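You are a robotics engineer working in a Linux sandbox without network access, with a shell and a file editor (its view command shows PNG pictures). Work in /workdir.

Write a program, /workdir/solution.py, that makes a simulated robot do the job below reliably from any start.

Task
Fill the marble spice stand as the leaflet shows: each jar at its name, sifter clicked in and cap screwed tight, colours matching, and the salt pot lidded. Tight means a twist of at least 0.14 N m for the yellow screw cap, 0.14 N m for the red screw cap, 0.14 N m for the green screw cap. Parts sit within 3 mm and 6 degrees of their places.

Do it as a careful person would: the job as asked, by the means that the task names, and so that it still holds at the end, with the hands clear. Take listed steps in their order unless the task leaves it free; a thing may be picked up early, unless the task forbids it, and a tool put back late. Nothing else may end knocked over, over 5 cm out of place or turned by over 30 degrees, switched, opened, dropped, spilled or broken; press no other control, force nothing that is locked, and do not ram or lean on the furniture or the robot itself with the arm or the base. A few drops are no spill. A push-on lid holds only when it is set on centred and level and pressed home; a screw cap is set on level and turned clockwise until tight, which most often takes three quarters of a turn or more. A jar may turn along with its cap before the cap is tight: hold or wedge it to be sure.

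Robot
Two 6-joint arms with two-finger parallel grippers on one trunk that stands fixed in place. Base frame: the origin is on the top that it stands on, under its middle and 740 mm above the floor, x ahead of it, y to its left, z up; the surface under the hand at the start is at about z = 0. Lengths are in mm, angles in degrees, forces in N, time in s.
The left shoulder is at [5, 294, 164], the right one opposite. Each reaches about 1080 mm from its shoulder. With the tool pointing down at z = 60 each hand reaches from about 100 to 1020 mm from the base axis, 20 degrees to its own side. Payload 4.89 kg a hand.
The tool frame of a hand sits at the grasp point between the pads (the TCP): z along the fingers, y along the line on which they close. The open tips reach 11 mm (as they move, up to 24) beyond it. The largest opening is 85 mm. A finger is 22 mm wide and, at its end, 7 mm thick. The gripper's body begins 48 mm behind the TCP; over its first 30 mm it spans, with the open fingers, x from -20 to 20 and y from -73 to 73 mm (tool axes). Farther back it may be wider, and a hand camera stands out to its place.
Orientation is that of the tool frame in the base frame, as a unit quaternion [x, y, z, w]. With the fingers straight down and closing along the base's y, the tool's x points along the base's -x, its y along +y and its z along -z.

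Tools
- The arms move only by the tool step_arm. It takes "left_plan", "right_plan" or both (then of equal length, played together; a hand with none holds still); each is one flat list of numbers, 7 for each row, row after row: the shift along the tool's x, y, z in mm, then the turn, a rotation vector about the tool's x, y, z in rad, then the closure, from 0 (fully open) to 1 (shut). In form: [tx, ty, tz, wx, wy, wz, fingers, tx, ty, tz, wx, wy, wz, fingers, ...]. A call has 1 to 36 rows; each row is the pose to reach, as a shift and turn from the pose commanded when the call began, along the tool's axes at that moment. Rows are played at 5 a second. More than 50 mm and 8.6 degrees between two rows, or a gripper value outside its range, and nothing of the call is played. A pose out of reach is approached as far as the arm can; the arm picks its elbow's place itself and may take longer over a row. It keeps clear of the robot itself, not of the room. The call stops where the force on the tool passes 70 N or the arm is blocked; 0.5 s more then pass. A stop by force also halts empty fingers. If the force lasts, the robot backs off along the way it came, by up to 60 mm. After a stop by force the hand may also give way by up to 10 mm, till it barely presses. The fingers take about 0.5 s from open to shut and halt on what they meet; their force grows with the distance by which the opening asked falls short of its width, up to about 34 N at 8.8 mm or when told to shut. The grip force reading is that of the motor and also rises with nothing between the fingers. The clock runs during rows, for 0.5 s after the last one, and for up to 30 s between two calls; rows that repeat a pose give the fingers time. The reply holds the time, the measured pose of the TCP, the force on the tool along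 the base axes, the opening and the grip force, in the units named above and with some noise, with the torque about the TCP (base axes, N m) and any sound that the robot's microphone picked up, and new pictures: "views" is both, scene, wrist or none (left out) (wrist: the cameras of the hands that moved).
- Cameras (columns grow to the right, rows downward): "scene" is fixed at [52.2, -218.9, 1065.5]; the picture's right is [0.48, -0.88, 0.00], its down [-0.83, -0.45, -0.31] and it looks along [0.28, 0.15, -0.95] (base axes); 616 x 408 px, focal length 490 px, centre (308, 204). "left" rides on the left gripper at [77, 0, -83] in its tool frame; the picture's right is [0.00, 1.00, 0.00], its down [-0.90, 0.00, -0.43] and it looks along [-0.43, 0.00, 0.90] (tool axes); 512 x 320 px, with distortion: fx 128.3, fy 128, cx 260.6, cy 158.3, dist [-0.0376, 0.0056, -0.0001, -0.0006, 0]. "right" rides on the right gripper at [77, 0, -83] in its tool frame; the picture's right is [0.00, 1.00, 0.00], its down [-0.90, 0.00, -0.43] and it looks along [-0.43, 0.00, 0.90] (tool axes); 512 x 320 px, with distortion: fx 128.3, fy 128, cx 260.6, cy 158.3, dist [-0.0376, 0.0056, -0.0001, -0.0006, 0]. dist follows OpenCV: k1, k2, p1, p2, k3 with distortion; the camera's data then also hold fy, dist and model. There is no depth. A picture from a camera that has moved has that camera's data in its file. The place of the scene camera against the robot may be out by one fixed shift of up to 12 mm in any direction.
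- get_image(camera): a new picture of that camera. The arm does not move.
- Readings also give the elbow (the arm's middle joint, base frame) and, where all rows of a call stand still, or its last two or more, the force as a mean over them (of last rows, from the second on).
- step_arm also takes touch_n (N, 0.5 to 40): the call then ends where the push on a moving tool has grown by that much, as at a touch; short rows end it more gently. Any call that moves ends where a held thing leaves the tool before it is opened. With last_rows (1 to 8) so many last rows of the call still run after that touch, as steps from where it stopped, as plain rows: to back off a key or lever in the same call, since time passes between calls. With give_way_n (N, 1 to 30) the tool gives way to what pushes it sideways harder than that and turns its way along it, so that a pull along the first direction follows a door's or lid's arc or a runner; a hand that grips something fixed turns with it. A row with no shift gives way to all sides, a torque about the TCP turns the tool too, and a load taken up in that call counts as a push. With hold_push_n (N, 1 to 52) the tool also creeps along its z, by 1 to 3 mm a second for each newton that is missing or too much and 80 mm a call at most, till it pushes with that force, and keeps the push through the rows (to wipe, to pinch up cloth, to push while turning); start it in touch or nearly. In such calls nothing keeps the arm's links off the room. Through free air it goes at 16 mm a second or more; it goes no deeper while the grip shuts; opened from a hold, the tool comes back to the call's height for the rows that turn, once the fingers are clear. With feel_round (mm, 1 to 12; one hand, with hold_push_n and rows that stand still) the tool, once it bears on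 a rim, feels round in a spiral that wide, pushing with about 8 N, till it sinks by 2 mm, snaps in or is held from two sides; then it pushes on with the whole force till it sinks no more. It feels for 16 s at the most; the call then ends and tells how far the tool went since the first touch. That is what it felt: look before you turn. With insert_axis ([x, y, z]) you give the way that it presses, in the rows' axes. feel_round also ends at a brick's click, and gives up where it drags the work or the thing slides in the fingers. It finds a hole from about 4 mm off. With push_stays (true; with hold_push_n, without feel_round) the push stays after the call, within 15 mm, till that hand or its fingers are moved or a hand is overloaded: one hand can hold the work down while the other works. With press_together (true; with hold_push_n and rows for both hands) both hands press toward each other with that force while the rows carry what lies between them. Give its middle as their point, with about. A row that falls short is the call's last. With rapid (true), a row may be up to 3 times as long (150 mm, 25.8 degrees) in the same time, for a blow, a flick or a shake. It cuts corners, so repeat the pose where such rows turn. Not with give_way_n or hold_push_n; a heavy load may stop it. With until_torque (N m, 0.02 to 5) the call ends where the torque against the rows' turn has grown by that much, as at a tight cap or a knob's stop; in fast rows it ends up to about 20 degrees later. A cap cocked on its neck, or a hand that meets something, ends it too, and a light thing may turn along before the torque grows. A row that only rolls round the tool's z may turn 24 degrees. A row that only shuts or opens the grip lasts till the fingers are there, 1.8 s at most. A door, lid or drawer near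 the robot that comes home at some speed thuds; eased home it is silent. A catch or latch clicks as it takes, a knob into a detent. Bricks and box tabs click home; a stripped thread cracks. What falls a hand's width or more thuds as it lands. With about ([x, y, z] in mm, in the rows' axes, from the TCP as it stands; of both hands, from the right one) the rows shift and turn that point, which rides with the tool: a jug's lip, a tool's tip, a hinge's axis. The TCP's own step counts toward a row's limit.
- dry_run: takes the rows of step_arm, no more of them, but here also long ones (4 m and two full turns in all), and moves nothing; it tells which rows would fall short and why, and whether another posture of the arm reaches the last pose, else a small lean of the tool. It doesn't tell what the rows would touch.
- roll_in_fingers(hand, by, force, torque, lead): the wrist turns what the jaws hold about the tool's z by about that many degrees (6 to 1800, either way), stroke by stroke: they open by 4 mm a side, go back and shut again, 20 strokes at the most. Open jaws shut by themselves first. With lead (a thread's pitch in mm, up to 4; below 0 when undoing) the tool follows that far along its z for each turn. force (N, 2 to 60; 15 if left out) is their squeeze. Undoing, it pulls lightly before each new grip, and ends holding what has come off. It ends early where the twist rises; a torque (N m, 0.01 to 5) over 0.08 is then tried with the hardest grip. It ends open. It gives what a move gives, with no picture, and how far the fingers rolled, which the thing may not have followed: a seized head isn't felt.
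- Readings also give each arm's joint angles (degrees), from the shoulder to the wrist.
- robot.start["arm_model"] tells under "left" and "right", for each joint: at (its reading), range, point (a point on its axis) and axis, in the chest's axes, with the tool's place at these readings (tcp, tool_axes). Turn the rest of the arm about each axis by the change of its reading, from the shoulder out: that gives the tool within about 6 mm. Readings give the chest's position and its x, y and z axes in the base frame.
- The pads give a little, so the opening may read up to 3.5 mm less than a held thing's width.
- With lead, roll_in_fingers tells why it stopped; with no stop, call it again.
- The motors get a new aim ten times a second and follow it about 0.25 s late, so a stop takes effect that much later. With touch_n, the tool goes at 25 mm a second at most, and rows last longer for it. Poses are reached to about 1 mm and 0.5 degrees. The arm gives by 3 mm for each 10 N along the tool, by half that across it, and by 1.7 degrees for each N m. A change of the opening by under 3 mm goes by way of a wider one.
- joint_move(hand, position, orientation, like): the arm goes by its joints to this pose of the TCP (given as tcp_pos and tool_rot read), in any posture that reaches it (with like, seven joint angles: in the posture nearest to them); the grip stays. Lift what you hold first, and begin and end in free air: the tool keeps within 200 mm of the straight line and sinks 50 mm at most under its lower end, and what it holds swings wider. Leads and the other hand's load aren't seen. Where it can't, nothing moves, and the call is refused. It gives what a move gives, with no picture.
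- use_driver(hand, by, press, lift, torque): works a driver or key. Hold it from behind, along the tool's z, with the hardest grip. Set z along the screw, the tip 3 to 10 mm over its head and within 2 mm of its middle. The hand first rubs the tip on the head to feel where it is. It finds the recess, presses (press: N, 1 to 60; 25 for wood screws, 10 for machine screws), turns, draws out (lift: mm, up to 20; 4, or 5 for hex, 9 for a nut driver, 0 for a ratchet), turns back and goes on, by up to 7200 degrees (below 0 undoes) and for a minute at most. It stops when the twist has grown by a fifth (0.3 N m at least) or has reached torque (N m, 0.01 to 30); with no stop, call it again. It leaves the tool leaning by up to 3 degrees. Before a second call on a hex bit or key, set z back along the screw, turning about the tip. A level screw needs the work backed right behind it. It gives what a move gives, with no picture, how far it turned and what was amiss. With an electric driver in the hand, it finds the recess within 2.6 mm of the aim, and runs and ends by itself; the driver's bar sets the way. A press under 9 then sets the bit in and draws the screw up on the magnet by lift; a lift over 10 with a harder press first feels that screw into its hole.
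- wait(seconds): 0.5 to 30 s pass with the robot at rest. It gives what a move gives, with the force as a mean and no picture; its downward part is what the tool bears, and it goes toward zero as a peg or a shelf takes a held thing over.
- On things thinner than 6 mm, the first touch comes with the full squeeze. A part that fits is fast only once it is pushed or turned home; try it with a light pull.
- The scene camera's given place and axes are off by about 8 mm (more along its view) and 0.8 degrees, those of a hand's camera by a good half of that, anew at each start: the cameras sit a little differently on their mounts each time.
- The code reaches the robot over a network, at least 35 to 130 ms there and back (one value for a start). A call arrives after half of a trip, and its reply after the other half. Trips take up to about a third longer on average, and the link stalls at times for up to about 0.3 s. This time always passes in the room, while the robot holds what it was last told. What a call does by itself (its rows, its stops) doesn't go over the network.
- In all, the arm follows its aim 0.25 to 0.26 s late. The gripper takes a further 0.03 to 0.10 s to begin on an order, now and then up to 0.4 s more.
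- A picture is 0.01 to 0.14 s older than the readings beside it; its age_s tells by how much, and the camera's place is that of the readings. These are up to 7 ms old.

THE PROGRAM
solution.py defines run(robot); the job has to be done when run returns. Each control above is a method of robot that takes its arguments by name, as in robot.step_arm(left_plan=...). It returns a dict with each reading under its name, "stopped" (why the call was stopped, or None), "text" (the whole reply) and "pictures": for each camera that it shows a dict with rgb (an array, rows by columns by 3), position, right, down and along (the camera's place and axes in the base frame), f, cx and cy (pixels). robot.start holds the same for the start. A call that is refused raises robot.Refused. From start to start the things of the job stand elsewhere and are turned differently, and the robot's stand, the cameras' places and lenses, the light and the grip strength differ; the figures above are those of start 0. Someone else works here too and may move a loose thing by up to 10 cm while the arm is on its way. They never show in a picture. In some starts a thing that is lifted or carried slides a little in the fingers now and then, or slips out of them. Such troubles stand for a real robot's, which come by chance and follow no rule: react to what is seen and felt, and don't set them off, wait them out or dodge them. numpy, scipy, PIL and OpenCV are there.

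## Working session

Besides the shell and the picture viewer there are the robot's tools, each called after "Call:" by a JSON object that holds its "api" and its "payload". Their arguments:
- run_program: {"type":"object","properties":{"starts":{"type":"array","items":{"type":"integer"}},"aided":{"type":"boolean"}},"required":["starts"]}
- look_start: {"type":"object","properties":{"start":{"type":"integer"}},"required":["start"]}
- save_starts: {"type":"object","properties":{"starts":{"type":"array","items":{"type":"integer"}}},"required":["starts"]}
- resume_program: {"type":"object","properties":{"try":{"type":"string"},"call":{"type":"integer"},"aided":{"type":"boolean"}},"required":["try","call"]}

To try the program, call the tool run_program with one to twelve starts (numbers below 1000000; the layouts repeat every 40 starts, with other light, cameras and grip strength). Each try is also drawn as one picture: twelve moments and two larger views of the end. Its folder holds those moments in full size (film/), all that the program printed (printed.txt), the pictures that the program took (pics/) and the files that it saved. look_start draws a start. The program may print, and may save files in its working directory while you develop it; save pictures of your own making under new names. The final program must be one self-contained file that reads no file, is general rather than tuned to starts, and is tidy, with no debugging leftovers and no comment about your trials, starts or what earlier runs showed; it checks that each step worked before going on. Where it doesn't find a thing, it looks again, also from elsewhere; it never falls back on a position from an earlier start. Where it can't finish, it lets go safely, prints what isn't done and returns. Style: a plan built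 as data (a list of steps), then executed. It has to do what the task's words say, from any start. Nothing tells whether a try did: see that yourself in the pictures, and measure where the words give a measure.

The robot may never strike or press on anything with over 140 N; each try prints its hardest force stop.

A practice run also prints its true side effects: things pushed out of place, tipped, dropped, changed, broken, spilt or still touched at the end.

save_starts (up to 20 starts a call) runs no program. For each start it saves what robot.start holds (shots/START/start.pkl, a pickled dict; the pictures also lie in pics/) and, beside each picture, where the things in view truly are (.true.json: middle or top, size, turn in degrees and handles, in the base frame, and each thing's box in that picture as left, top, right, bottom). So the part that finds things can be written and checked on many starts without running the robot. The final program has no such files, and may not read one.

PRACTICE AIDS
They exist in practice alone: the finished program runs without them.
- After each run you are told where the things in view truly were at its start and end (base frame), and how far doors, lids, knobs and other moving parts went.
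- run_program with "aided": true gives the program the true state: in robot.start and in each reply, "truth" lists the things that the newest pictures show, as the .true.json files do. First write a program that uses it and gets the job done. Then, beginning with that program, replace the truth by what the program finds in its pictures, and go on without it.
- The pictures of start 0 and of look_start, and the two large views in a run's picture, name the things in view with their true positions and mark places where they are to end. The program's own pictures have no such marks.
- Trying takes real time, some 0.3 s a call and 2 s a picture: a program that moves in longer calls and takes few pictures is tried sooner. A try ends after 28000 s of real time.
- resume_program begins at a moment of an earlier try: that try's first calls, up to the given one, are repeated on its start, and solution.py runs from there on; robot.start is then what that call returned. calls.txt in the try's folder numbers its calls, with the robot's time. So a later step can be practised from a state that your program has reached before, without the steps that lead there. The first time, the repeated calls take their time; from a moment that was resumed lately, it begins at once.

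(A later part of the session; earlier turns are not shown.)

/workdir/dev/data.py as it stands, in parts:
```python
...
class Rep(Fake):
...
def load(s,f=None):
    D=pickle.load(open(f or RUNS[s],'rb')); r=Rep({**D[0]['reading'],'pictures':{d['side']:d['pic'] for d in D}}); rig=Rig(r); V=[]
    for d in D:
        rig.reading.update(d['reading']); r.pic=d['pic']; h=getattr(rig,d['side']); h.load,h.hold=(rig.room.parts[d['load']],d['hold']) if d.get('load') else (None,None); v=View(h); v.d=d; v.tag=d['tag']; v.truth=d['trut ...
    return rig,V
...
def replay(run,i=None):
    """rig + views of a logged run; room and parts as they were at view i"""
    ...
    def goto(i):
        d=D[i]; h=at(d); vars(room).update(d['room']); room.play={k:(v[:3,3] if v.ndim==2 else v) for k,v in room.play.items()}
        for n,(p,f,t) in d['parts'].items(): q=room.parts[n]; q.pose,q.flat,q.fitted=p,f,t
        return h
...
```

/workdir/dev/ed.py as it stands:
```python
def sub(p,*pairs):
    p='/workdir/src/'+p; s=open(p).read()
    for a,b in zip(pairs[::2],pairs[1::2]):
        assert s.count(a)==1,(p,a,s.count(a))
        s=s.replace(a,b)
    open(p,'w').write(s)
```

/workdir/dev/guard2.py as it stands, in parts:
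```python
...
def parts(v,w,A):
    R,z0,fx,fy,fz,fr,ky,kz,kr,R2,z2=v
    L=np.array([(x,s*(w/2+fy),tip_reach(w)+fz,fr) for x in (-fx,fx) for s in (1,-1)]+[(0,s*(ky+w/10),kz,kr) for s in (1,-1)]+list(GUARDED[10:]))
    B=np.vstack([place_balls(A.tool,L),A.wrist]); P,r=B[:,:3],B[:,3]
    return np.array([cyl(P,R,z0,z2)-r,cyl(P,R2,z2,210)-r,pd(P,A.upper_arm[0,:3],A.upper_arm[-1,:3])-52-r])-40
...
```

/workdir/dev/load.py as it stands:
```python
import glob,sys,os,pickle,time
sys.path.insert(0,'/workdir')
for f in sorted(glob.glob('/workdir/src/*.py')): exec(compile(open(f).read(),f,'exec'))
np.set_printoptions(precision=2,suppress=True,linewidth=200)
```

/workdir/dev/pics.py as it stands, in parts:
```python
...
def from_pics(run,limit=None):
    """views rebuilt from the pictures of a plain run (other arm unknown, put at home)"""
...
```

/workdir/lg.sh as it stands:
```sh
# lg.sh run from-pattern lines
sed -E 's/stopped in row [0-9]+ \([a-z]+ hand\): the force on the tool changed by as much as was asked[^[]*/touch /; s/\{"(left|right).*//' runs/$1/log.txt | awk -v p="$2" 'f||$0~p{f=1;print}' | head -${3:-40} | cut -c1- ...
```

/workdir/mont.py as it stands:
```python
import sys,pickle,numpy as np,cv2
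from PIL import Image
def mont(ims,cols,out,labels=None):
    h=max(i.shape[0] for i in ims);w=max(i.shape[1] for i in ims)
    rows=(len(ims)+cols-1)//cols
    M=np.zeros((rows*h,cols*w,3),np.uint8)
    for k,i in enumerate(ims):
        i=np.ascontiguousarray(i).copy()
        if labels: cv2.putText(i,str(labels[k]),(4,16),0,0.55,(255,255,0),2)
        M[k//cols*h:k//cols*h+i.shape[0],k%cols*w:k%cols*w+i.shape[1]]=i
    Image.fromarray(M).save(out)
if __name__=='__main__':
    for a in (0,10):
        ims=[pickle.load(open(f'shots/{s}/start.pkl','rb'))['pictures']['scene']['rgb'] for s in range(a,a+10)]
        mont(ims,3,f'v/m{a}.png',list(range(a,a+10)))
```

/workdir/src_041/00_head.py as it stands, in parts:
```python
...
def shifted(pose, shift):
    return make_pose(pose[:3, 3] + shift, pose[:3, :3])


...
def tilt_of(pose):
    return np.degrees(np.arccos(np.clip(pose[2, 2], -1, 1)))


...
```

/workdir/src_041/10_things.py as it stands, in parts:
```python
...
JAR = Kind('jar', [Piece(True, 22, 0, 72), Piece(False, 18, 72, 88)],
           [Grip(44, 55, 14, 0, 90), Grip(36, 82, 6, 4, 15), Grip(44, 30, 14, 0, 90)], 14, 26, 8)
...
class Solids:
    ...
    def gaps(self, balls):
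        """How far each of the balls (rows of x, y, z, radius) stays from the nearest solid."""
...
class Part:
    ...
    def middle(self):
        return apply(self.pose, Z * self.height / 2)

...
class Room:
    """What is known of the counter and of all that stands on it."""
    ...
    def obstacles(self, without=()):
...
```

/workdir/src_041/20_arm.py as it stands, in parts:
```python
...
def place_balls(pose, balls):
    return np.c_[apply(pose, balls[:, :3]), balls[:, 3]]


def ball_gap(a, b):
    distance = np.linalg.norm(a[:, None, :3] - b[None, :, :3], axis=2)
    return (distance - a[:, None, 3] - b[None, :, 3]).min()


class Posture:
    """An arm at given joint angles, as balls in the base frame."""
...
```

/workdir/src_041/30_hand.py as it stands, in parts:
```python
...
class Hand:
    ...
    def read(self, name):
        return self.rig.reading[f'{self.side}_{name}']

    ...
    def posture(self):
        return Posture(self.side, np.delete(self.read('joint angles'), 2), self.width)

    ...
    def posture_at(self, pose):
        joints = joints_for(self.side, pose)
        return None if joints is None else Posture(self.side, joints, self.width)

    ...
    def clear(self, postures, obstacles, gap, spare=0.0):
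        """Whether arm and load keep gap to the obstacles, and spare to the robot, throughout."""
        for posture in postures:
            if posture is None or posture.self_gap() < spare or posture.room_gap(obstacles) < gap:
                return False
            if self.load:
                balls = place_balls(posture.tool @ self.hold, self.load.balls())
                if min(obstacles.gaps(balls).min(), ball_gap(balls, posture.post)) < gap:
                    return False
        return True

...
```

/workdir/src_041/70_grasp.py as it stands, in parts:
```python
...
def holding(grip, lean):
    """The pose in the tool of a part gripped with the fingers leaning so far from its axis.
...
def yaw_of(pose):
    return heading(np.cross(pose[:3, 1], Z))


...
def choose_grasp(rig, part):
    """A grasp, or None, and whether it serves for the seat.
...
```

Call:
{"api": "run_program", "payload": {"starts": [463,471,472,473,474,475,476,477,478,479,480,481], "aided": true}}

```text
start 463: the program ran to its end; ended at 826 s after 440 calls; force stops 0; side effects: none; picture: runs/041_start463/film.png
truly, at the start (base frame, mm): marble spice stand middle [354.0, -82.0, 20.0], turned 146.0 degrees; square turmeric jar middle [264.0, 203.0, 52.0], turned -27.0 degrees; square paprika jar middle [496.0, 188.0, 44.0], turned 119.0 degrees; square parsley jar middle [181.0, 367.0, 44.0], turned 136.0 degrees; salt pot middle [418.0, 130.0, 36.0], turned 11.0 degrees; salt pot lid middle [447.0, -434.0, 22.0], turned 57.0 degrees; yellow sifter middle [276.0, -375.0, 13.0], turned 87.0 degrees; yellow screw cap middle [350.0, -523.0, 10.0], turned -63.0 degrees; red sifter middle [225.0, -441.0, 11.0], turned 99.0 degrees; red screw cap middle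 [381.0, -317.0, 18.0], turned 10.0 degrees; green sifter middle [305.0, -238.0, 5.0], turned -102.0 degrees; green screw cap middle [354.0, -379.0, 18.0], turned 87.0 degrees; spice stand leaflet middle [625.0, -103.0, 133.0], turned -89.0 degrees; grey cap board middle [354.0, -379.0, 4.0], turned -93.0 degrees; beige jar board middle [340.0, 202.0, 4.0], turned -90.0 degrees
truly, at the end (base frame, mm): marble spice stand middle [354.0, -82.0, 20.0], turned 146.0 degrees; square turmeric jar middle [448.0, -144.0, 58.0], turned -33.0 degrees; square paprika jar middle [385.0, -102.0, 58.0], turned 146.0 degrees; square parsley jar middle [323.0, -61.0, 58.0], turned 146.0 degrees; salt pot middle [260.0, -20.0, 42.0], turned -20.0 degrees; salt pot lid middle [259.0, -19.0, 75.0], turned 160.0 degrees; yellow screw cap middle [448.0, -144.0, 100.0], turned -154.0 degrees; red screw cap middle [385.0, -102.0, 100.0], turned -154.0 degrees; green screw cap middle [323.0, -61.0, 100.0], turned -66.0 degrees; grey cap board middle [354.0, -379.0, 4.0], turned -93.0 degrees; whiting steak middle [592.0, 423.0, 17.0], turned 95.0 degrees; whiting steak middle [592.0, 359.0, 17.0], turned -84.0 degrees; whiting steak middle [591.0, 483.0, 17.0], turned -102.0 degrees; whiting dish middle [620.0, 422.0, 6.0], turned -90.0 degrees; whiting steak middle [647.0, 421.0, 17.0], turned -98.0 degrees; whiting steak middle [648.0, 361.0, 17.0], turned 98.0 degrees
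The spice stand is filled.

start 471: the program ran to its end; ended at 919 s after 476 calls; force stops 0; side effects: none; picture: runs/041_start471/film.png
truly, at the start (base frame, mm): marble spice stand middle [261.0, 47.0, 20.0], turned 29.0 degrees; square turmeric jar middle [285.0, 257.0, 52.0], turned -86.0 degrees; square paprika jar middle [410.0, 448.0, 44.0], turned -73.0 degrees; square parsley jar middle [233.0, 344.0, 52.0], turned 50.0 degrees; salt pot middle [527.0, 285.0, 28.0], turned -122.0 degrees; salt pot lid middle [431.0, -284.0, 22.0], turned 93.0 degrees; yellow sifter middle [112.0, -200.0, 5.0], turned 95.0 degrees; yellow screw cap middle [339.0, -406.0, 16.0], turned 62.0 degrees; red screw cap middle [337.0, -219.0, 18.0], turned -173.0 degrees; green sifter middle [271.0, -223.0, 13.0], turned 93.0 degrees; green screw cap middle [353.0, -289.0, 18.0], turned 93.0 degrees; spice stand leaflet middle [625.0, 12.0, 133.0], turned -91.0 degrees; whiting steak middle [592.0, 459.0, 17.0], turned -84.0 degrees; whiting steak middle [648.0, 461.0, 17.0], turned 98.0 degrees; grey cap board middle [353.0, -289.0, 4.0], turned -87.0 degrees; whiting steak middle [592.0, 523.0, 17.0], turned 95.0 degrees
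truly, at the end (base frame, mm): marble spice stand middle [261.0, 47.0, 20.0], turned 29.0 degrees; square turmeric jar middle [163.0, -8.0, 58.0], turned -152.0 degrees; square paprika jar middle [229.0, 29.0, 58.0], turned 120.0 degrees; square parsley jar middle [294.0, 65.0, 58.0], turned -61.0 degrees; salt pot middle [360.0, 102.0, 42.0], turned -109.0 degrees; salt pot lid middle [360.0, 102.0, 75.0], turned 139.0 degrees; yellow screw cap middle [163.0, -8.0, 100.0], turned -110.0 degrees; red screw cap middle [229.0, 29.0, 100.0], turned 47.0 degrees; green screw cap middle [294.0, 65.0, 100.0], turned -90.0 degrees; whiting steak middle [592.0, 459.0, 17.0], turned -84.0 degrees; grey cap board middle [353.0, -289.0, 4.0], turned -87.0 degrees; beige jar board middle [340.0, 302.0, 4.0], turned -90.0 degrees; whiting steak middle [592.0, 523.0, 17.0], turned 95.0 degrees; whiting steak middle [648.0, 461.0, 17.0], turned 98.0 degrees; whiting steak middle [591.0, 583.0, 17.0], turned -102.0 degrees; whiting dish middle [620.0, 522.0, 6.0], turned -90.0 degrees
The spice stand is filled.

start 472: the program ran to its end; ended at 799 s after 437 calls; force stops 0; side effects: none; picture: runs/041_start472/film.png
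truly, at the start (base frame, mm): marble spice stand middle [277.0, -44.0, 20.0], turned 165.0 degrees; square turmeric jar middle [241.0, 116.0, 52.0], turned -62.0 degrees; square paprika jar middle [318.0, 371.0, 44.0], turned -156.0 degrees; square parsley jar middle [187.0, 230.0, 44.0], turned -17.0 degrees; salt pot middle [363.0, 195.0, 36.0], turned 157.0 degrees; salt pot lid middle [466.0, -357.0, 22.0], turned -133.0 degrees; yellow sifter middle [69.0, -288.0, 5.0], turned 25.0 degrees; yellow screw cap middle [346.0, -473.0, 18.0], turned 65.0 degrees; red sifter middle [276.0, -398.0, 13.0], turned -136.0 degrees; red screw cap middle [372.0, -299.0, 18.0], turned 86.0 degrees; green sifter middle [310.0, -274.0, 13.0], turned 59.0 degrees; green screw cap middle [367.0, -369.0, 18.0], turned 86.0 degrees; spice stand leaflet middle [630.0, -55.0, 133.0], turned -91.0 degrees; grey cap board middle [367.0, -369.0, 4.0], turned -94.0 degrees; beige jar board middle [340.0, 202.0, 4.0], turned -90.0 degrees; whiting steak middle [592.0, 359.0, 17.0], turned -84.0 degrees
truly, at the end (base frame, mm): marble spice stand middle [277.0, -44.0, 20.0], turned 165.0 degrees; square turmeric jar middle [385.0, -74.0, 58.0], turned -15.0 degrees; square paprika jar middle [313.0, -54.0, 58.0], turned 164.0 degrees; square parsley jar middle [240.0, -35.0, 58.0], turned -15.0 degrees; salt pot middle [169.0, -15.0, 42.0], turned 150.0 degrees; salt pot lid middle [168.0, -15.0, 75.0], turned -26.0 degrees; yellow screw cap middle [385.0, -74.0, 100.0], turned -55.0 degrees; red screw cap middle [313.0, -54.0, 100.0], turned -51.0 degrees; green screw cap middle [240.0, -35.0, 100.0], turned -58.0 degrees; grey cap board middle [367.0, -369.0, 4.0], turned -94.0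 degrees; whiting steak middle [592.0, 424.0, 17.0], turned 95.0 degrees; whiting steak middle [591.0, 483.0, 17.0], turned -102.0 degrees; whiting steak middle [592.0, 359.0, 17.0], turned -84.0 degrees; whiting dish middle [620.0, 422.0, 6.0], turned -90.0 degrees; whiting steak middle [647.0, 421.0, 17.0], turned -98.0 degrees; whiting steak middle [648.0, 362.0, 17.0], turned 98.0 degrees
The spice stand is filled.

start 473: the program ran to its end; ended at 903 s after 485 calls; force stops 0; side effects: none; picture: runs/041_start473/film.png
truly, at the start (base frame, mm): marble spice stand middle [266.0, -52.0, 20.0], turned -166.0 degrees; square turmeric jar middle [135.0, 112.0, 44.0], turned -6.0 degrees; square paprika jar middle [364.0, 277.0, 52.0], turned 161.0 degrees; square parsley jar middle [132.0, 275.0, 44.0], turned -153.0 degrees; salt pot middle [393.0, 138.0, 36.0], turned 95.0 degrees; salt pot lid middle [462.0, -353.0, 22.0], turned 121.0 degrees; yellow sifter middle [280.0, -394.0, 13.0], turned -92.0 degrees; yellow screw cap middle [398.0, -482.0, 16.0], turned -127.0 degrees; red sifter middle [239.0, -461.0, 13.0], turned -52.0 degrees; red screw cap middle [316.0, -291.0, 18.0], turned -155.0 degrees; green screw cap middle [351.0, -369.0, 18.0], turned 94.0 degrees; spice stand leaflet middle [627.0, -84.0, 133.0], turned -88.0 degrees; beige jar board middle [319.0, 213.0, 4.0], turned -81.0 degrees; grey cap board middle [351.0, -369.0, 4.0], turned -86.0 degrees
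truly, at the end (base frame, mm): marble spice stand middle [266.0, -52.0, 20.0], turned -166.0 degrees; square turmeric jar middle [375.0, -25.0, 58.0], turned -76.0 degrees; square paprika jar middle [302.0, -43.0, 58.0], turned -167.0 degrees; square parsley jar middle [230.0, -61.0, 58.0], turned 102.0 degrees; salt pot middle [156.0, -79.0, 42.0], turned -7.0 degrees; salt pot lid middle [156.0, -79.0, 75.0], turned 177.0 degrees; yellow screw cap middle [375.0, -25.0, 100.0], turned -107.0 degrees; red screw cap middle [302.0, -43.0, 100.0], turned 59.0 degrees; green screw cap middle [230.0, -61.0, 100.0], turned -38.0 degrees; grey cap board middle [351.0, -369.0, 4.0], turned -86.0 degrees; whiting steak middle [592.0, 423.0, 17.0], turned 95.0 degrees; whiting steak middle [591.0, 483.0, 17.0], turned -102.0 degrees; whiting steak middle [592.0, 359.0, 17.0], turned -84.0 degrees; whiting dish middle [620.0, 422.0, 6.0], turned -90.0 degrees; whiting steak middle [647.0, 421.0, 17.0], turned -98.0 degrees; whiting steak middle [648.0, 361.0, 17.0], turned 98.0 degrees
The spice stand is filled.

start 474: the program ran to its end; ended at 985 s after 507 calls; force stops 0; side effects: none; picture: runs/041_start474/film.png
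truly, at the start (base frame, mm): marble spice stand middle [228.0, 97.0, 20.0], turned 141.0 degrees; square turmeric jar middle [243.0, 332.0, 52.0], turned -112.0 degrees; square paprika jar middle [401.0, 517.0, 44.0], turned -171.0 degrees; square parsley jar middle [270.0, 429.0, 52.0], turned 155.0 degrees; salt pot middle [369.0, 334.0, 36.0], turned -91.0 degrees; salt pot lid middle [391.0, -202.0, 22.0], turned -147.0 degrees; yellow sifter middle [172.0, -197.0, 13.0], turned -155.0 degrees; yellow screw cap middle [218.0, -301.0, 18.0], turned -44.0 degrees; red sifter middle [145.0, -305.0, 9.0], turned 152.0 degrees; red screw cap middle [298.0, -155.0, 18.0], turned 82.0 degrees; green sifter middle [221.0, -145.0, 13.0], turned 82.0 degrees; green screw cap middle [294.0, -294.0, 18.0], turned -9.0 degrees; spice stand leaflet middle [566.0, 102.0, 133.0], turned -85.0 degrees; whiting steak middle [598.0, 511.0, 17.0], turned 98.0 degrees; whiting steak middle [542.0, 509.0, 17.0], turned -84.0 degrees; whiting steak middle [597.0, 571.0, 17.0], turned -98.0 degrees
truly, at the end (base frame, mm): marble spice stand middle [228.0, 97.0, 20.0], turned 141.0 degrees; square turmeric jar middle [316.0, 27.0, 58.0], turned -39.0 degrees; square paprika jar middle [257.0, 74.0, 58.0], turned 141.0 degrees; square parsley jar middle [198.0, 121.0, 58.0], turned 140.0 degrees; salt pot middle [140.0, 168.0, 42.0], turned -149.0 degrees; salt pot lid middle [140.0, 168.0, 75.0], turned -76.0 degrees; yellow screw cap middle [316.0, 27.0, 100.0], turned -146.0 degrees; red screw cap middle [257.0, 74.0, 100.0], turned -81.0 degrees; green screw cap middle [198.0, 121.0, 100.0], turned -132.0 degrees; whiting steak middle [542.0, 509.0, 17.0], turned -84.0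 degrees; beige jar board middle [290.0, 352.0, 4.0], turned -90.0 degrees; whiting dish middle [570.0, 572.0, 6.0], turned -90.0 degrees; grey cap board middle [289.0, -225.0, 4.0], turned -98.0 degrees; spice stand leaflet middle [566.0, 102.0, 133.0], turned -85.0 degrees
yellow cap: the yellow cap is not where it was
The spice stand is filled.

start 475: the program ran to its end; ended at 991 s after 512 calls; force stops 0; side effects: none; picture: runs/041_start475/film.png
truly, at the start (base frame, mm): marble spice stand middle [245.0, -111.0, 20.0], turned 171.0 degrees; square turmeric jar middle [161.0, 217.0, 22.0], turned -169.0 degrees; square paprika jar middle [413.0, 295.0, 52.0], turned -22.0 degrees; square parsley jar middle [202.0, 361.0, 44.0], turned -180.0 degrees; salt pot middle [402.0, 179.0, 36.0], turned 18.0 degrees; salt pot lid middle [445.0, -332.0, 22.0], turned 165.0 degrees; yellow sifter middle [65.0, -296.0, 5.0], turned 141.0 degrees; yellow screw cap middle [353.0, -435.0, 18.0], turned 89.0 degrees; red sifter middle [288.0, -438.0, 13.0], turned -40.0 degrees; red screw cap middle [306.0, -298.0, 18.0], turned 105.0 degrees; green sifter middle [180.0, -233.0, 5.0], turned -63.0 degrees; green screw cap middle [310.0, -368.0, 18.0], turned -76.0 degrees; spice stand leaflet middle [607.0, -58.0, 133.0], turned -90.0 degrees; beige jar board middle [340.0, 202.0, 4.0], turned -90.0 degrees; grey cap board middle [354.0, -365.0, 4.0], turned -91.0 degrees; whiting steak middle [592.0, 359.0, 17.0], turned -84.0 degrees
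truly, at the end (base frame, mm): marble spice stand middle [245.0, -111.0, 20.0], turned 170.0 degrees; square turmeric jar middle [356.0, -130.0, 58.0], turned -100.0 degrees; square paprika jar middle [282.0, -117.0, 58.0], turned -9.0 degrees; square parsley jar middle [208.0, -104.0, 58.0], turned 80.0 degrees; salt pot middle [133.0, -92.0, 42.0], turned 13.0 degrees; salt pot lid middle [134.0, -93.0, 75.0], turned -178.0 degrees; yellow screw cap middle [356.0, -130.0, 100.0], turned -40.0 degrees; red screw cap middle [282.0, -117.0, 100.0], turned -53.0 degrees; green screw cap middle [208.0, -104.0, 100.0], turned 111.0 degrees; grey cap board middle [354.0, -365.0, 4.0], turned -91.0 degrees; whiting steak middle [592.0, 424.0, 17.0], turned 95.0 degrees; whiting steak middle [592.0, 359.0, 17.0], turned -84.0 degrees; whiting steak middle [591.0, 483.0, 17.0], turned -102.0 degrees; whiting dish middle [620.0, 422.0, 6.0], turned -90.0 degrees; whiting steak middle [647.0, 421.0, 17.0], turned -98.0 degrees; whiting steak middle [648.0, 362.0, 17.0], turned 98.0 degrees
The spice stand is filled.

start 476: the program ran to its end; ended at 889 s after 479 calls; force stops 0; side effects: none; picture: runs/041_start476/film.png
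truly, at the start (base frame, mm): marble spice stand middle [343.0, -67.0, 20.0], turned 3.0 degrees; square turmeric jar middle [157.0, 87.0, 44.0], turned -107.0 degrees; square paprika jar middle [485.0, 265.0, 44.0], turned 103.0 degrees; square parsley jar middle [311.0, 246.0, 52.0], turned 160.0 degrees; salt pot middle [398.0, 130.0, 36.0], turned 14.0 degrees; salt pot lid middle [451.0, -369.0, 22.0], turned -168.0 degrees; yellow sifter middle [263.0, -365.0, 13.0], turned -32.0 degrees; yellow screw cap middle [182.0, -496.0, 10.0], turned 126.0 degrees; red screw cap middle [347.0, -320.0, 18.0], turned 91.0 degrees; green sifter middle [242.0, -293.0, 13.0], turned 77.0 degrees; green screw cap middle [349.0, -390.0, 18.0], turned 91.0 degrees; spice stand leaflet middle [626.0, -65.0, 133.0], turned -88.0 degrees; grey cap board middle [349.0, -390.0, 4.0], turned -89.0 degrees; beige jar board middle [333.0, 208.0, 4.0], turned -79.0 degrees
truly, at the end (base frame, mm): marble spice stand middle [343.0, -66.0, 20.0], turned 3.0 degrees; square turmeric jar middle [231.0, -73.0, 58.0], turned -86.0 degrees; square paprika jar middle [306.0, -69.0, 58.0], turned 92.0 degrees; square parsley jar middle [380.0, -65.0, 58.0], turned 92.0 degrees; salt pot middle [457.0, -59.0, 42.0], turned 33.0 degrees; salt pot lid middle [457.0, -59.0, 75.0], turned -121.0 degrees; yellow screw cap middle [231.0, -73.0, 100.0], turned 59.0 degrees; red screw cap middle [306.0, -69.0, 100.0], turned -61.0 degrees; green screw cap middle [380.0, -65.0, 100.0], turned -90.0 degrees; grey cap board middle [349.0, -390.0, 4.0], turned -89.0 degrees; whiting steak middle [592.0, 424.0, 17.0], turned 95.0 degrees; whiting steak middle [592.0, 359.0, 17.0], turned -84.0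 degrees; whiting steak middle [591.0, 483.0, 17.0], turned -102.0 degrees; whiting dish middle [620.0, 422.0, 6.0], turned -90.0 degrees; whiting steak middle [647.0, 421.0, 17.0], turned -98.0 degrees; whiting steak middle [648.0, 362.0, 17.0], turned 98.0 degrees
The spice stand is filled.

start 477: the program ran to its end; ended at 913 s after 514 calls; force stops 0; side effects: none; picture: runs/041_start477/film.png
truly, at the start (base frame, mm): marble spice stand middle [337.0, 25.0, 20.0], turned -92.0 degrees; square turmeric jar middle [196.0, 133.0, 44.0], turned 90.0 degrees; square paprika jar middle [507.0, 332.0, 22.0], turned -14.0 degrees; square parsley jar middle [289.0, 305.0, 52.0], turned 174.0 degrees; salt pot middle [433.0, 136.0, 28.0], turned 55.0 degrees; salt pot lid middle [446.0, -246.0, 22.0], turned -120.0 degrees; yellow sifter middle [201.0, -276.0, 5.0], turned 1.0 degrees; yellow screw cap middle [360.0, -400.0, 15.0], turned -83.0 degrees; red screw cap middle [348.0, -180.0, 18.0], turned -10.0 degrees; green sifter middle [182.0, -104.0, 5.0], turned 125.0 degrees; green screw cap middle [358.0, -301.0, 18.0], turned -149.0 degrees; spice stand leaflet middle [614.0, -4.0, 133.0], turned -90.0 degrees; grey cap board middle [360.0, -276.0, 4.0], turned -83.0 degrees; whiting steak middle [648.0, 461.0, 17.0], turned 98.0 degrees; whiting steak middle [592.0, 459.0, 17.0], turned -84.0 degrees; whiting steak middle [647.0, 521.0, 17.0], turned -98.0 degrees
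truly, at the end (base frame, mm): marble spice stand middle [337.0, 25.0, 20.0], turned -92.0 degrees; square turmeric jar middle [342.0, 137.0, 58.0], turned 177.0 degrees; square paprika jar middle [339.0, 62.0, 58.0], turned 87.0 degrees; square parsley jar middle [336.0, -13.0, 58.0], turned 86.0 degrees; salt pot middle [334.0, -88.0, 42.0], turned 25.0 degrees; salt pot lid middle [333.0, -88.0, 75.0], turned -91.0 degrees; yellow screw cap middle [342.0, 137.0, 100.0], turned -109.0 degrees; red screw cap middle [339.0, 62.0, 100.0], turned 165.0 degrees; green screw cap middle [336.0, -13.0, 100.0], turned 67.0 degrees; whiting steak middle [592.0, 459.0, 17.0], turned -84.0 degrees; beige jar board middle [326.0, 325.0, 4.0], turned -92.0 degrees; whiting steak middle [592.0, 523.0, 17.0], turned 95.0 degrees; grey cap board middle [360.0, -276.0, 4.0], turned -83.0 degrees; whiting steak middle [648.0, 461.0, 17.0], turned 98.0 degrees; whiting steak middle [591.0, 583.0, 17.0], turned -102.0 degrees; whiting dish middle [620.0, 522.0, 6.0], turned -90.0 degrees
yellow cap: the yellow cap is not where it was
The spice stand is filled.

start 478: the program ran to its end; ended at 922 s after 493 calls; force stops 0; side effects: none; picture: runs/041_start478/film.png
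truly, at the start (base frame, mm): marble spice stand middle [304.0, -20.0, 20.0], turned -94.0 degrees; square turmeric jar middle [172.0, 93.0, 44.0], turned -69.0 degrees; square paprika jar middle [451.0, 196.0, 33.0], turned 154.0 degrees; square parsley jar middle [302.0, 331.0, 52.0], turned -87.0 degrees; salt pot middle [409.0, 78.0, 28.0], turned -101.0 degrees; salt pot lid middle [463.0, -306.0, 14.0], turned 163.0 degrees; yellow sifter middle [216.0, -366.0, 13.0], turned 155.0 degrees; yellow screw cap middle [321.0, -404.0, 18.0], turned 168.0 degrees; red sifter middle [245.0, -444.0, 13.0], turned -83.0 degrees; red screw cap middle [276.0, -264.0, 18.0], turned 91.0 degrees; green sifter middle [198.0, -266.0, 13.0], turned 91.0 degrees; green screw cap middle [277.0, -334.0, 18.0], turned 91.0 degrees; spice stand leaflet middle [568.0, -14.0, 133.0], turned -93.0 degrees; whiting steak middle [542.0, 409.0, 17.0], turned -84.0 degrees; beige jar board middle [309.0, 273.0, 4.0], turned -100.0 degrees; whiting steak middle [598.0, 411.0, 17.0], turned 98.0 degrees
truly, at the end (base frame, mm): marble spice stand middle [304.0, -20.0, 20.0], turned -94.0 degrees; square turmeric jar middle [312.0, 92.0, 58.0], turned -95.0 degrees; square paprika jar middle [307.0, 17.0, 58.0], turned 85.0 degrees; square parsley jar middle [302.0, -57.0, 58.0], turned 175.0 degrees; salt pot middle [295.0, -131.0, 42.0], turned -124.0 degrees; salt pot lid middle [295.0, -132.0, 75.0], turned -157.0 degrees; yellow screw cap middle [312.0, 92.0, 100.0], turned 60.0 degrees; red screw cap middle [307.0, 17.0, 100.0], turned -72.0 degrees; green screw cap middle [302.0, -57.0, 100.0], turned -58.0 degrees; whiting steak middle [542.0, 409.0, 17.0], turned -84.0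 degrees; whiting steak middle [542.0, 473.0, 17.0], turned 95.0 degrees; whiting steak middle [541.0, 533.0, 17.0], turned -102.0 degrees; whiting steak middle [598.0, 411.0, 17.0], turned 98.0 degrees; whiting dish middle [570.0, 472.0, 6.0], turned -90.0 degrees; whiting steak middle [597.0, 471.0, 17.0], turned -98.0 degrees; whiting steak middle [599.0, 535.0, 17.0], turned 80.0 degrees
The spice stand is filled.

start 479: the program ran to its end; ended at 1062 s after 551 calls; force stops 0; side effects: none; picture: runs/041_start479/film.png
truly, at the start (base frame, mm): marble spice stand middle [303.0, 34.0, 20.0], turned -93.0 degrees; square turmeric jar middle [258.0, 314.0, 52.0], turned -179.0 degrees; square paprika jar middle [525.0, 328.0, 44.0], turned 178.0 degrees; salt pot middle [388.0, 286.0, 36.0], turned 3.0 degrees; salt pot lid middle [398.0, -258.0, 22.0], turned -69.0 degrees; yellow sifter middle [181.0, -258.0, 13.0], turned -96.0 degrees; yellow screw cap middle [273.0, -395.0, 18.0], turned -113.0 degrees; red sifter middle [205.0, -399.0, 13.0], turned -16.0 degrees; red screw cap middle [295.0, -227.0, 18.0], turned 91.0 degrees; green sifter middle [31.0, -128.0, 5.0], turned 150.0 degrees; green screw cap middle [296.0, -297.0, 18.0], turned 91.0 degrees; spice stand leaflet middle [573.0, 27.0, 133.0], turned -89.0 degrees; grey cap board middle [296.0, -297.0, 4.0], turned -89.0 degrees; beige jar board middle [293.0, 305.0, 4.0], turned -88.0 degrees; whiting steak middle [542.0, 459.0, 17.0], turned -84.0 degrees; whiting steak middle [598.0, 462.0, 17.0], turned 98.0 degrees
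truly, at the end (base frame, mm): marble spice stand middle [303.0, 34.0, 20.0], turned -93.0 degrees; square turmeric jar middle [309.0, 146.0, 58.0], turned -94.0 degrees; square paprika jar middle [305.0, 71.0, 58.0], turned 175.0 degrees; square parsley jar middle [301.0, -4.0, 58.0], turned -3.0 degrees; salt pot middle [296.0, -79.0, 42.0], turned -40.0 degrees; salt pot lid middle [296.0, -79.0, 75.0], turned 13.0 degrees; yellow screw cap middle [309.0, 146.0, 100.0], turned -164.0 degrees; red screw cap middle [305.0, 71.0, 100.0], turned -77.0 degrees; green screw cap middle [301.0, -4.0, 100.0], turned -86.0 degrees; whiting steak middle [542.0, 459.0, 17.0], turned -84.0 degrees; whiting steak middle [598.0, 462.0, 17.0], turned 98.0 degrees; whiting steak middle [597.0, 521.0, 17.0], turned -98.0 degrees; whiting dish middle [570.0, 522.0, 6.0], turned -90.0 degrees; beige jar board middle [293.0, 305.0, 4.0], turned -88.0 degrees; grey cap board middle [296.0, -297.0, 4.0], turned -89.0 degrees
salt pot lid: the salt pot lid is not centred
The spice stand is filled.

start 480: the program ran to its end; ended at 889 s after 479 calls; force stops 0; side effects: none; picture: runs/041_start480/film.png
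truly, at the start (base frame, mm): marble spice stand middle [336.0, -64.0, 20.0], turned -90.0 degrees; square turmeric jar middle [223.0, 188.0, 52.0], turned 41.0 degrees; square paprika jar middle [407.0, 250.0, 52.0], turned -96.0 degrees; square parsley jar middle [351.0, 338.0, 44.0], turned 156.0 degrees; salt pot middle [423.0, 104.0, 32.0], turned -140.0 degrees; salt pot lid middle [471.0, -383.0, 22.0], turned 53.0 degrees; yellow sifter middle [189.0, -426.0, 5.0], turned -175.0 degrees; yellow screw cap middle [393.0, -456.0, 18.0], turned 105.0 degrees; red sifter middle [304.0, -458.0, 13.0], turned 103.0 degrees; red screw cap middle [365.0, -302.0, 18.0], turned 111.0 degrees; green sifter middle [246.0, -289.0, 13.0], turned 143.0 degrees; green screw cap middle [365.0, -372.0, 18.0], turned 103.0 degrees; spice stand leaflet middle [634.0, -93.0, 133.0], turned -90.0 degrees; grey cap board middle [365.0, -372.0, 4.0], turned -77.0 degrees; whiting steak middle [592.0, 359.0, 17.0], turned -84.0 degrees; beige jar board middle [331.0, 210.0, 4.0], turned -85.0 degrees
truly, at the end (base frame, mm): marble spice stand middle [336.0, -64.0, 20.0], turned -90.0 degrees; square turmeric jar middle [336.0, 48.0, 58.0], turned 0.0 degrees; square paprika jar middle [336.0, -27.0, 58.0], turned 178.0 degrees; square parsley jar middle [336.0, -102.0, 58.0], turned 91.0 degrees; salt pot middle [336.0, -176.0, 42.0], turned -120.0 degrees; salt pot lid middle [336.0, -175.0, 75.0], turned 98.0 degrees; yellow screw cap middle [336.0, 48.0, 100.0], turned -9.0 degrees; red screw cap middle [336.0, -27.0, 100.0], turned -37.0 degrees; green screw cap middle [336.0, -102.0, 100.0], turned -78.0 degrees; grey cap board middle [365.0, -372.0, 4.0], turned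 -77.0 degrees; whiting steak middle [592.0, 424.0, 17.0], turned 95.0 degrees; whiting steak middle [592.0, 359.0, 17.0], turned -84.0 degrees; whiting steak middle [591.0, 483.0, 17.0], turned -102.0 degrees; whiting dish middle [620.0, 422.0, 6.0], turned -90.0 degrees; whiting steak middle [647.0, 421.0, 17.0], turned -98.0 degrees; whiting steak middle [648.0, 362.0, 17.0], turned 98.0 degrees
The spice stand is filled.

start 481: the program ran to its end; ended at 972 s after 526 calls; force stops 0; side effects: none; picture: runs/041_start481/film.png
truly, at the start (base frame, mm): marble spice stand middle [339.0, 33.0, 20.0], turned 45.0 degrees; square turmeric jar middle [266.0, 243.0, 52.0], turned -73.0 degrees; square paprika jar middle [433.0, 356.0, 52.0], turned 149.0 degrees; square parsley jar middle [189.0, 351.0, 44.0], turned -151.0 degrees; salt pot middle [401.0, 287.0, 36.0], turned 95.0 degrees; salt pot lid middle [465.0, -222.0, 14.0], turned 94.0 degrees; yellow sifter middle [187.0, -294.0, 10.0], turned 121.0 degrees; yellow screw cap middle [382.0, -375.0, 18.0], turned 125.0 degrees; red sifter middle [246.0, -340.0, 13.0], turned 36.0 degrees; red screw cap middle [348.0, -156.0, 18.0], turned 40.0 degrees; green sifter middle [214.0, -192.0, 13.0], turned -75.0 degrees; green screw cap middle [334.0, -290.0, 18.0], turned -42.0 degrees; spice stand leaflet middle [603.0, 35.0, 133.0], turned -90.0 degrees; grey cap board middle [320.0, -262.0, 4.0], turned -98.0 degrees; beige jar board middle [356.0, 294.0, 4.0], turned -91.0 degrees; whiting steak middle [592.0, 459.0, 17.0], turned -84.0 degrees
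truly, at the end (base frame, mm): marble spice stand middle [339.0, 33.0, 20.0], turned 45.0 degrees; square turmeric jar middle [259.0, -46.0, 58.0], turned -44.0 degrees; square paprika jar middle [312.0, 7.0, 58.0], turned -44.0 degrees; square parsley jar middle [366.0, 59.0, 58.0], turned -134.0 degrees; salt pot middle [418.0, 113.0, 42.0], turned 60.0 degrees; salt pot lid middle [418.0, 114.0, 75.0], turned 120.0 degrees; yellow screw cap middle [259.0, -46.0, 100.0], turned -8.0 degrees; red screw cap middle [312.0, 7.0, 100.0], turned -107.0 degrees; green screw cap middle [366.0, 59.0, 100.0], turned -176.0 degrees; whiting steak middle [592.0, 459.0, 17.0], turned -84.0 degrees; beige jar board middle [356.0, 294.0, 4.0], turned -91.0 degrees; whiting steak middle [592.0, 523.0, 17.0], turned 95.0 degrees; whiting steak middle [648.0, 461.0, 17.0], turned 98.0 degrees; grey cap board middle [320.0, -262.0, 4.0], turned -98.0 degrees; whiting steak middle [591.0, 583.0, 17.0], turned -102.0 degrees; whiting dish middle [620.0, 522.0, 6.0], turned -90.0 degrees
salt pot: the salt pot has left the fingers
The spice stand is filled.
```

```bash
cd /workdir; grep -H "LEANT" runs/041_*/log.txt | cut -c1-200; sh lg.sh 041_start463 '=== parsley jar' 11 150
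```

```text
  77.1 #46  attempt =========== parsley jar
 106.2 #52    inspect v22 True [181.7 366.9  44. ] flat True err [ 0.7 -0.1 -0. ] tilt 0.0/0 dyaw -0.3
 106.2 #52    take left grip 44 open 68 lean 30 tooltilt 30 yaw -44
 112.8 #56      track_part v23 parsley jar agreed 0.70 moved [-0.2 -0.3 -0. ] err [ 0.5 -0.5 -0. ] tilt 0.0/0 dyaw -0.3
 121.6 #62    take v23 done w 43.9
 123.8 #63    set_down 
 123.8 #64      check_hold v24 err [-0.2 -0.7  0.3] tilt 0.0/0 dyaw -0.3 gripz 63.0
 133.9 #67      > l touch_n=3 | touch [344.4 359.1  63.3] F [0.1 0.2 0. ] w 43.9 
 135.3 #68      release v24 [344.4 359.1  63.3]
 143.9 #75    inspect v27 True [339.4 359.3  44. ] flat True err [0.4 0.3 0. ] tilt 0.0/0 dyaw -0.3
 143.9 #75    take left grip 44 open 68 lean 0 tooltilt 0 yaw -0
```

```bash
cd /workdir/dev && cat > /tmp/d.py <<'E'
exec(open('/workdir/dev/data.py').read())
out=[]; room=Room()
for f in sorted(glob.glob('/workdir/runs/0[34]*/data.pkl')):
    for i,d in enumerate(pickle.load(open(f,'rb'))):
        if d.get('load'):
            p=Posture(d['side'],np.delete(d['reading'][d['side']+'_joint angles'],2),44)
            balls=place_balls(p.tool@d['hold'],room.parts[d['load']].balls())
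            out.append((round(ball_gap(balls,p.hub)),round(ball_gap(balls,p.hull)),f.split('/')[3],i,d['load']))
print(len(out),sorted(out)[:6])
E
python3 /tmp/d.py
```

```text
2317 [(-14, 33, '033_start64', 55, 'turmeric jar'), (-6, 52, '033_start64', 45, 'parsley jar'), (-6, 52, '033_start64', 46, 'parsley jar'), (-5, 52, '033_start64', 47, 'parsley jar'), (14, 65, '034_start341', 68, 'parsley jar'), (29, 81, '036_start420', 50, 'red sifter')]
```

```bash
cd /workdir/dev && cat > /tmp/d.py <<'E'
exec(open('/workdir/dev/pics.py').read())
rig,V=from_pics('040_start463',34); part=rig.room.parts['parsley jar']; grip=JAR.grips[0]
v=V[24]; h0=min((holding(grip,l) for l in (30,-30)),key=lambda h:tilt_of(v.tool@h))
for dz in (0,-40,-80,-120):
    p=rig.left.posture_at(shifted(v.tool,Z*dz)); balls=place_balls(p.tool@h0,part.balls()); print(dz,round(ball_gap(balls,p.hub)),round(ball_gap(balls,p.post)),round(yaw_of(v.tool)))
print(part.balls())
E
python3 /tmp/d.py; paste <(awk '$1>=85 && $1<=112' ../runs/040_start463/calls.txt) <(awk '$1>=85 && $1<=112' ../runs/041_start463/calls.txt)
```

```text
0 64 85 -45
-40 61 75 -45
-80 70 72 -45
-120 87 72 -45
[[ 22.     0.     0.     0.  ]
 [ 22.    22.     0.     0.  ]
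 [  0.    22.     0.     0.  ]
 [-22.    22.     0.     0.  ]
 [-22.     0.     0.     0.  ]
 [-22.   -22.     0.     0.  ]
 [ -0.   -22.     0.     0.  ]
 [ 22.   -22.     0.     0.  ]
 [ 22.     0.    72.     0.  ]
 [ 22.    22.    72.     0.  ]
 [  0.    22.    72.     0.  ]
 [-22.    22.    72.     0.  ]
 [-22.     0.    72.     0.  ]
 [-22.   -22.    72.     0.  ]
 [ -0.   -22.    72.     0.  ]
 [ 22.   -22.    72.     0.  ]
 [ 18.     0.    72.     0.  ]
 [ 12.73  12.73  72.     0.  ]
 [  0.    18.    72.     0.  ]
 [-12.73  12.73  72.     0.  ]
 [-18.     0.    72.     0.  ]
 [-12.73 -12.73  72.     0.  ]
 [ -0.   -18.    72.     0.  ]
 [ 12.73 -12.73  72.     0.  ]
 [ 18.     0.    88.     0.  ]
 [ 12.73  12.73  88.     0.  ]
 [  0.    18.    88.     0.  ]
 [-12.73  12.73  88.     0.  ]
 [-18.     0.    88.     0.  ]
 [-12.73 -12.73  88.     0.  ]
 [ -0.   -18.    88.     0.  ]
 [ 12.73 -12.73  88.     0.  ]]
85 181.6 s step_arm	85 157.7 s step_arm
86 181.6 s get_image	86 159.1 s step_arm
87 183.7 s step_arm	87 161.2 s step_arm
88 183.8 s get_image	88 161.3 s get_image
89 189.2 s step_arm	89 165.0 s step_arm
90 190.2 s step_arm	90 165.1 s get_image
91 191.3 s step_arm	91 166.5 s step_arm
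92 191.3 s get_image	92 170.3 s step_arm
93 192.4 s step_arm	93 171.3 s step_arm
94 195.6 s step_arm	94 172.3 s step_arm
95 196.6 s step_arm	95 173.3 s step_arm
96 197.9 s step_arm	96 176.2 s step_arm
97 200.1 s step_arm	97 177.6 s step_arm
98 200.2 s get_image	98 179.0 s step_arm
99 202.2 s step_arm	99 180.3 s step_arm
100 207.3 s step_arm	100 180.3 s get_image
101 209.9 s step_arm	101 183.2 s step_arm
102 211.2 s step_arm	102 183.2 s get_image
103 213.2 s step_arm	103 185.3 s step_arm
104 215.9 s step_arm	104 185.4 s get_image
105 216.0 s get_image	105 187.2 s step_arm
106 218.1 s step_arm	106 187.2 s get_image
107 218.2 s get_image	107 190.1 s step_arm
108 220.0 s step_arm	108 191.5 s step_arm
109 220.0 s get_image	109 192.6 s step_arm
110 223.4 s step_arm	110 192.7 s get_image
111 228.7 s step_arm	111 193.7 s step_arm
112 230.1 s step_arm	112 197.0 s step_arm
```

```bash
cd /workdir && python3 - <<'E'
exec(open('dev/ed.py').read())
sub('30_hand.py','''                if min(obstacles.gaps(balls).min(), ball_gap(balls, posture.post)) < gap:
''','''                if (min(obstacles.gaps(balls).min(), ball_gap(balls, posture.post)) < gap
                        or ball_gap(balls, posture.hub) < 0):
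''')
E
cat > /tmp/d.py <<'E'
exec(open('/workdir/dev/data.py').read())
for run,i,n in (('033_start64',44,'parsley jar'),('033_start64',54,'turmeric jar'),('034_start341',67,'parsley jar')):
    rig,V=replay(run); rig.goto(i); p=rig.room.parts[n]
    g,direct=choose_grasp(rig,p)
    print(run,i,p.middle.round(),g and (g.hand.side,g.grip.width,round(180-tilt_of(g.pose)),round(yaw_of(g.pose))))
E
(cd dev && python3 /tmp/d.py); sh dev/forty.sh dev/feas.py > /tmp/feas.txt 2>&1; wc -l /tmp/feas.txt; head -3 /tmp/feas.txt | cut -c1-200; grep -ci "none\|fail\|trouble\|error" /tmp/feas.txt
```

```text
033_start64 44 [ 85. 582.  25.] None
033_start64 54 [262. 407.  30.] ('left', 36, 22, 83)
034_start341 67 [162. 247.  22.] ('left', 44, 30, -167)
10 /tmp/feas.txt
2 parj(l l30 neck) 13s
6 turj(r l70) 12s
12 parj(l l30 neck) 9s
0
```

```bash
cd /workdir && cat /tmp/feas.txt | cut -c1-120; sed -i 's/ball_gap(balls, posture.hub) < 0)/ball_gap(balls, posture.hub) < -99)/' src/30_hand.py; (cd dev && python3 /tmp/d.py); sed -i 's/ball_gap(balls, posture.hub) < -99)/ball_gap(balls, posture.hub) < 0)/' src/30_hand.py; grep -n "posture.hub" src/30_hand.py; head -20 dev/rand.py | cut -c1-200
```

```text
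2 parj(l l30 neck) 13s
6 turj(r l70) 12s
12 parj(l l30 neck) 9s
14 papj(l l75) papj(l l60) 9s
21 parj(l l120 low) 17s
26 papj(l l75) 10s
35 turj(l l105) turj(r l60) 13s
37 papj(l l75) papj(l l60) 9s
38 papj(l l75) 11s
39 parj(r l90) parj(l l50) 11s
033_start64 44 [ 85. 582.  25.] ('left', 36, 15, -180)
033_start64 54 [262. 407.  30.] ('left', 44, 40, -97)
034_start341 67 [162. 247.  22.] ('left', 44, 30, -167)
120:                        or ball_gap(balls, posture.hub) < 0):
# random displacements of one part: is there a way to handle it?
exec(open('dev/feas.py').read().split("if __name__")[0])
Hand.feel=lambda s,g,f=5,shift=42: (s.slide(shifted(g,Z*5*(f==3))),f==3)[1]
def settle_on(room,p,place,R):
    """pose resting at place: flat or tilted over a board's edge"""
    m=np.r_[place[:2],0]; b=room.beside_boards(np.array([m,m+X,m+Y])); r=p.kind.pieces[0].radius
    if tilt_of(make_pose(axes=R))>45:
        P=make_pose(m-R[:,2]*p.height/2,R); return shifted(P,Z*(room.ground(m[None],10)[0]-p.lowest(P))),False
    R=level(make_pose(axes=R))[:3,:3]
    if b[0]<0: return make_pose(m+Z*8,R),True
    if b[0]>r: return make_pose(m,R),True
    t=np.degrees(np.arctan2(8,r+b[0])); d=np.array([b[1]-b[0],b[2]-b[0],0])
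    P=make_pose(m,turn(np.cross(Z,d),t)@R); return shifted(P,-Z*p.lowest(P)),False
if __name__=='__main__':
  seed=int(os.environ.get('SEED',0)); n=bad=0; out=[]
  for s in [int(a) for a in sys.argv[1:]]:
    rig=fake_rig(s); room=rig.room; rnd=np.random.default_rng(s+100*seed); st0=dict(rig.robot.st)
    for p in (p for step in PLAN for p in sorted((room.parts[n] for n in step.parts),key=lambda p:0 if p.pose is None else min(h.distance_to(p.middle) for h in rig.hands))):
        if p.pose is not None:
            P0=p.pose; m0=p.middle; ob=room.obstacles([p]); k=0
```

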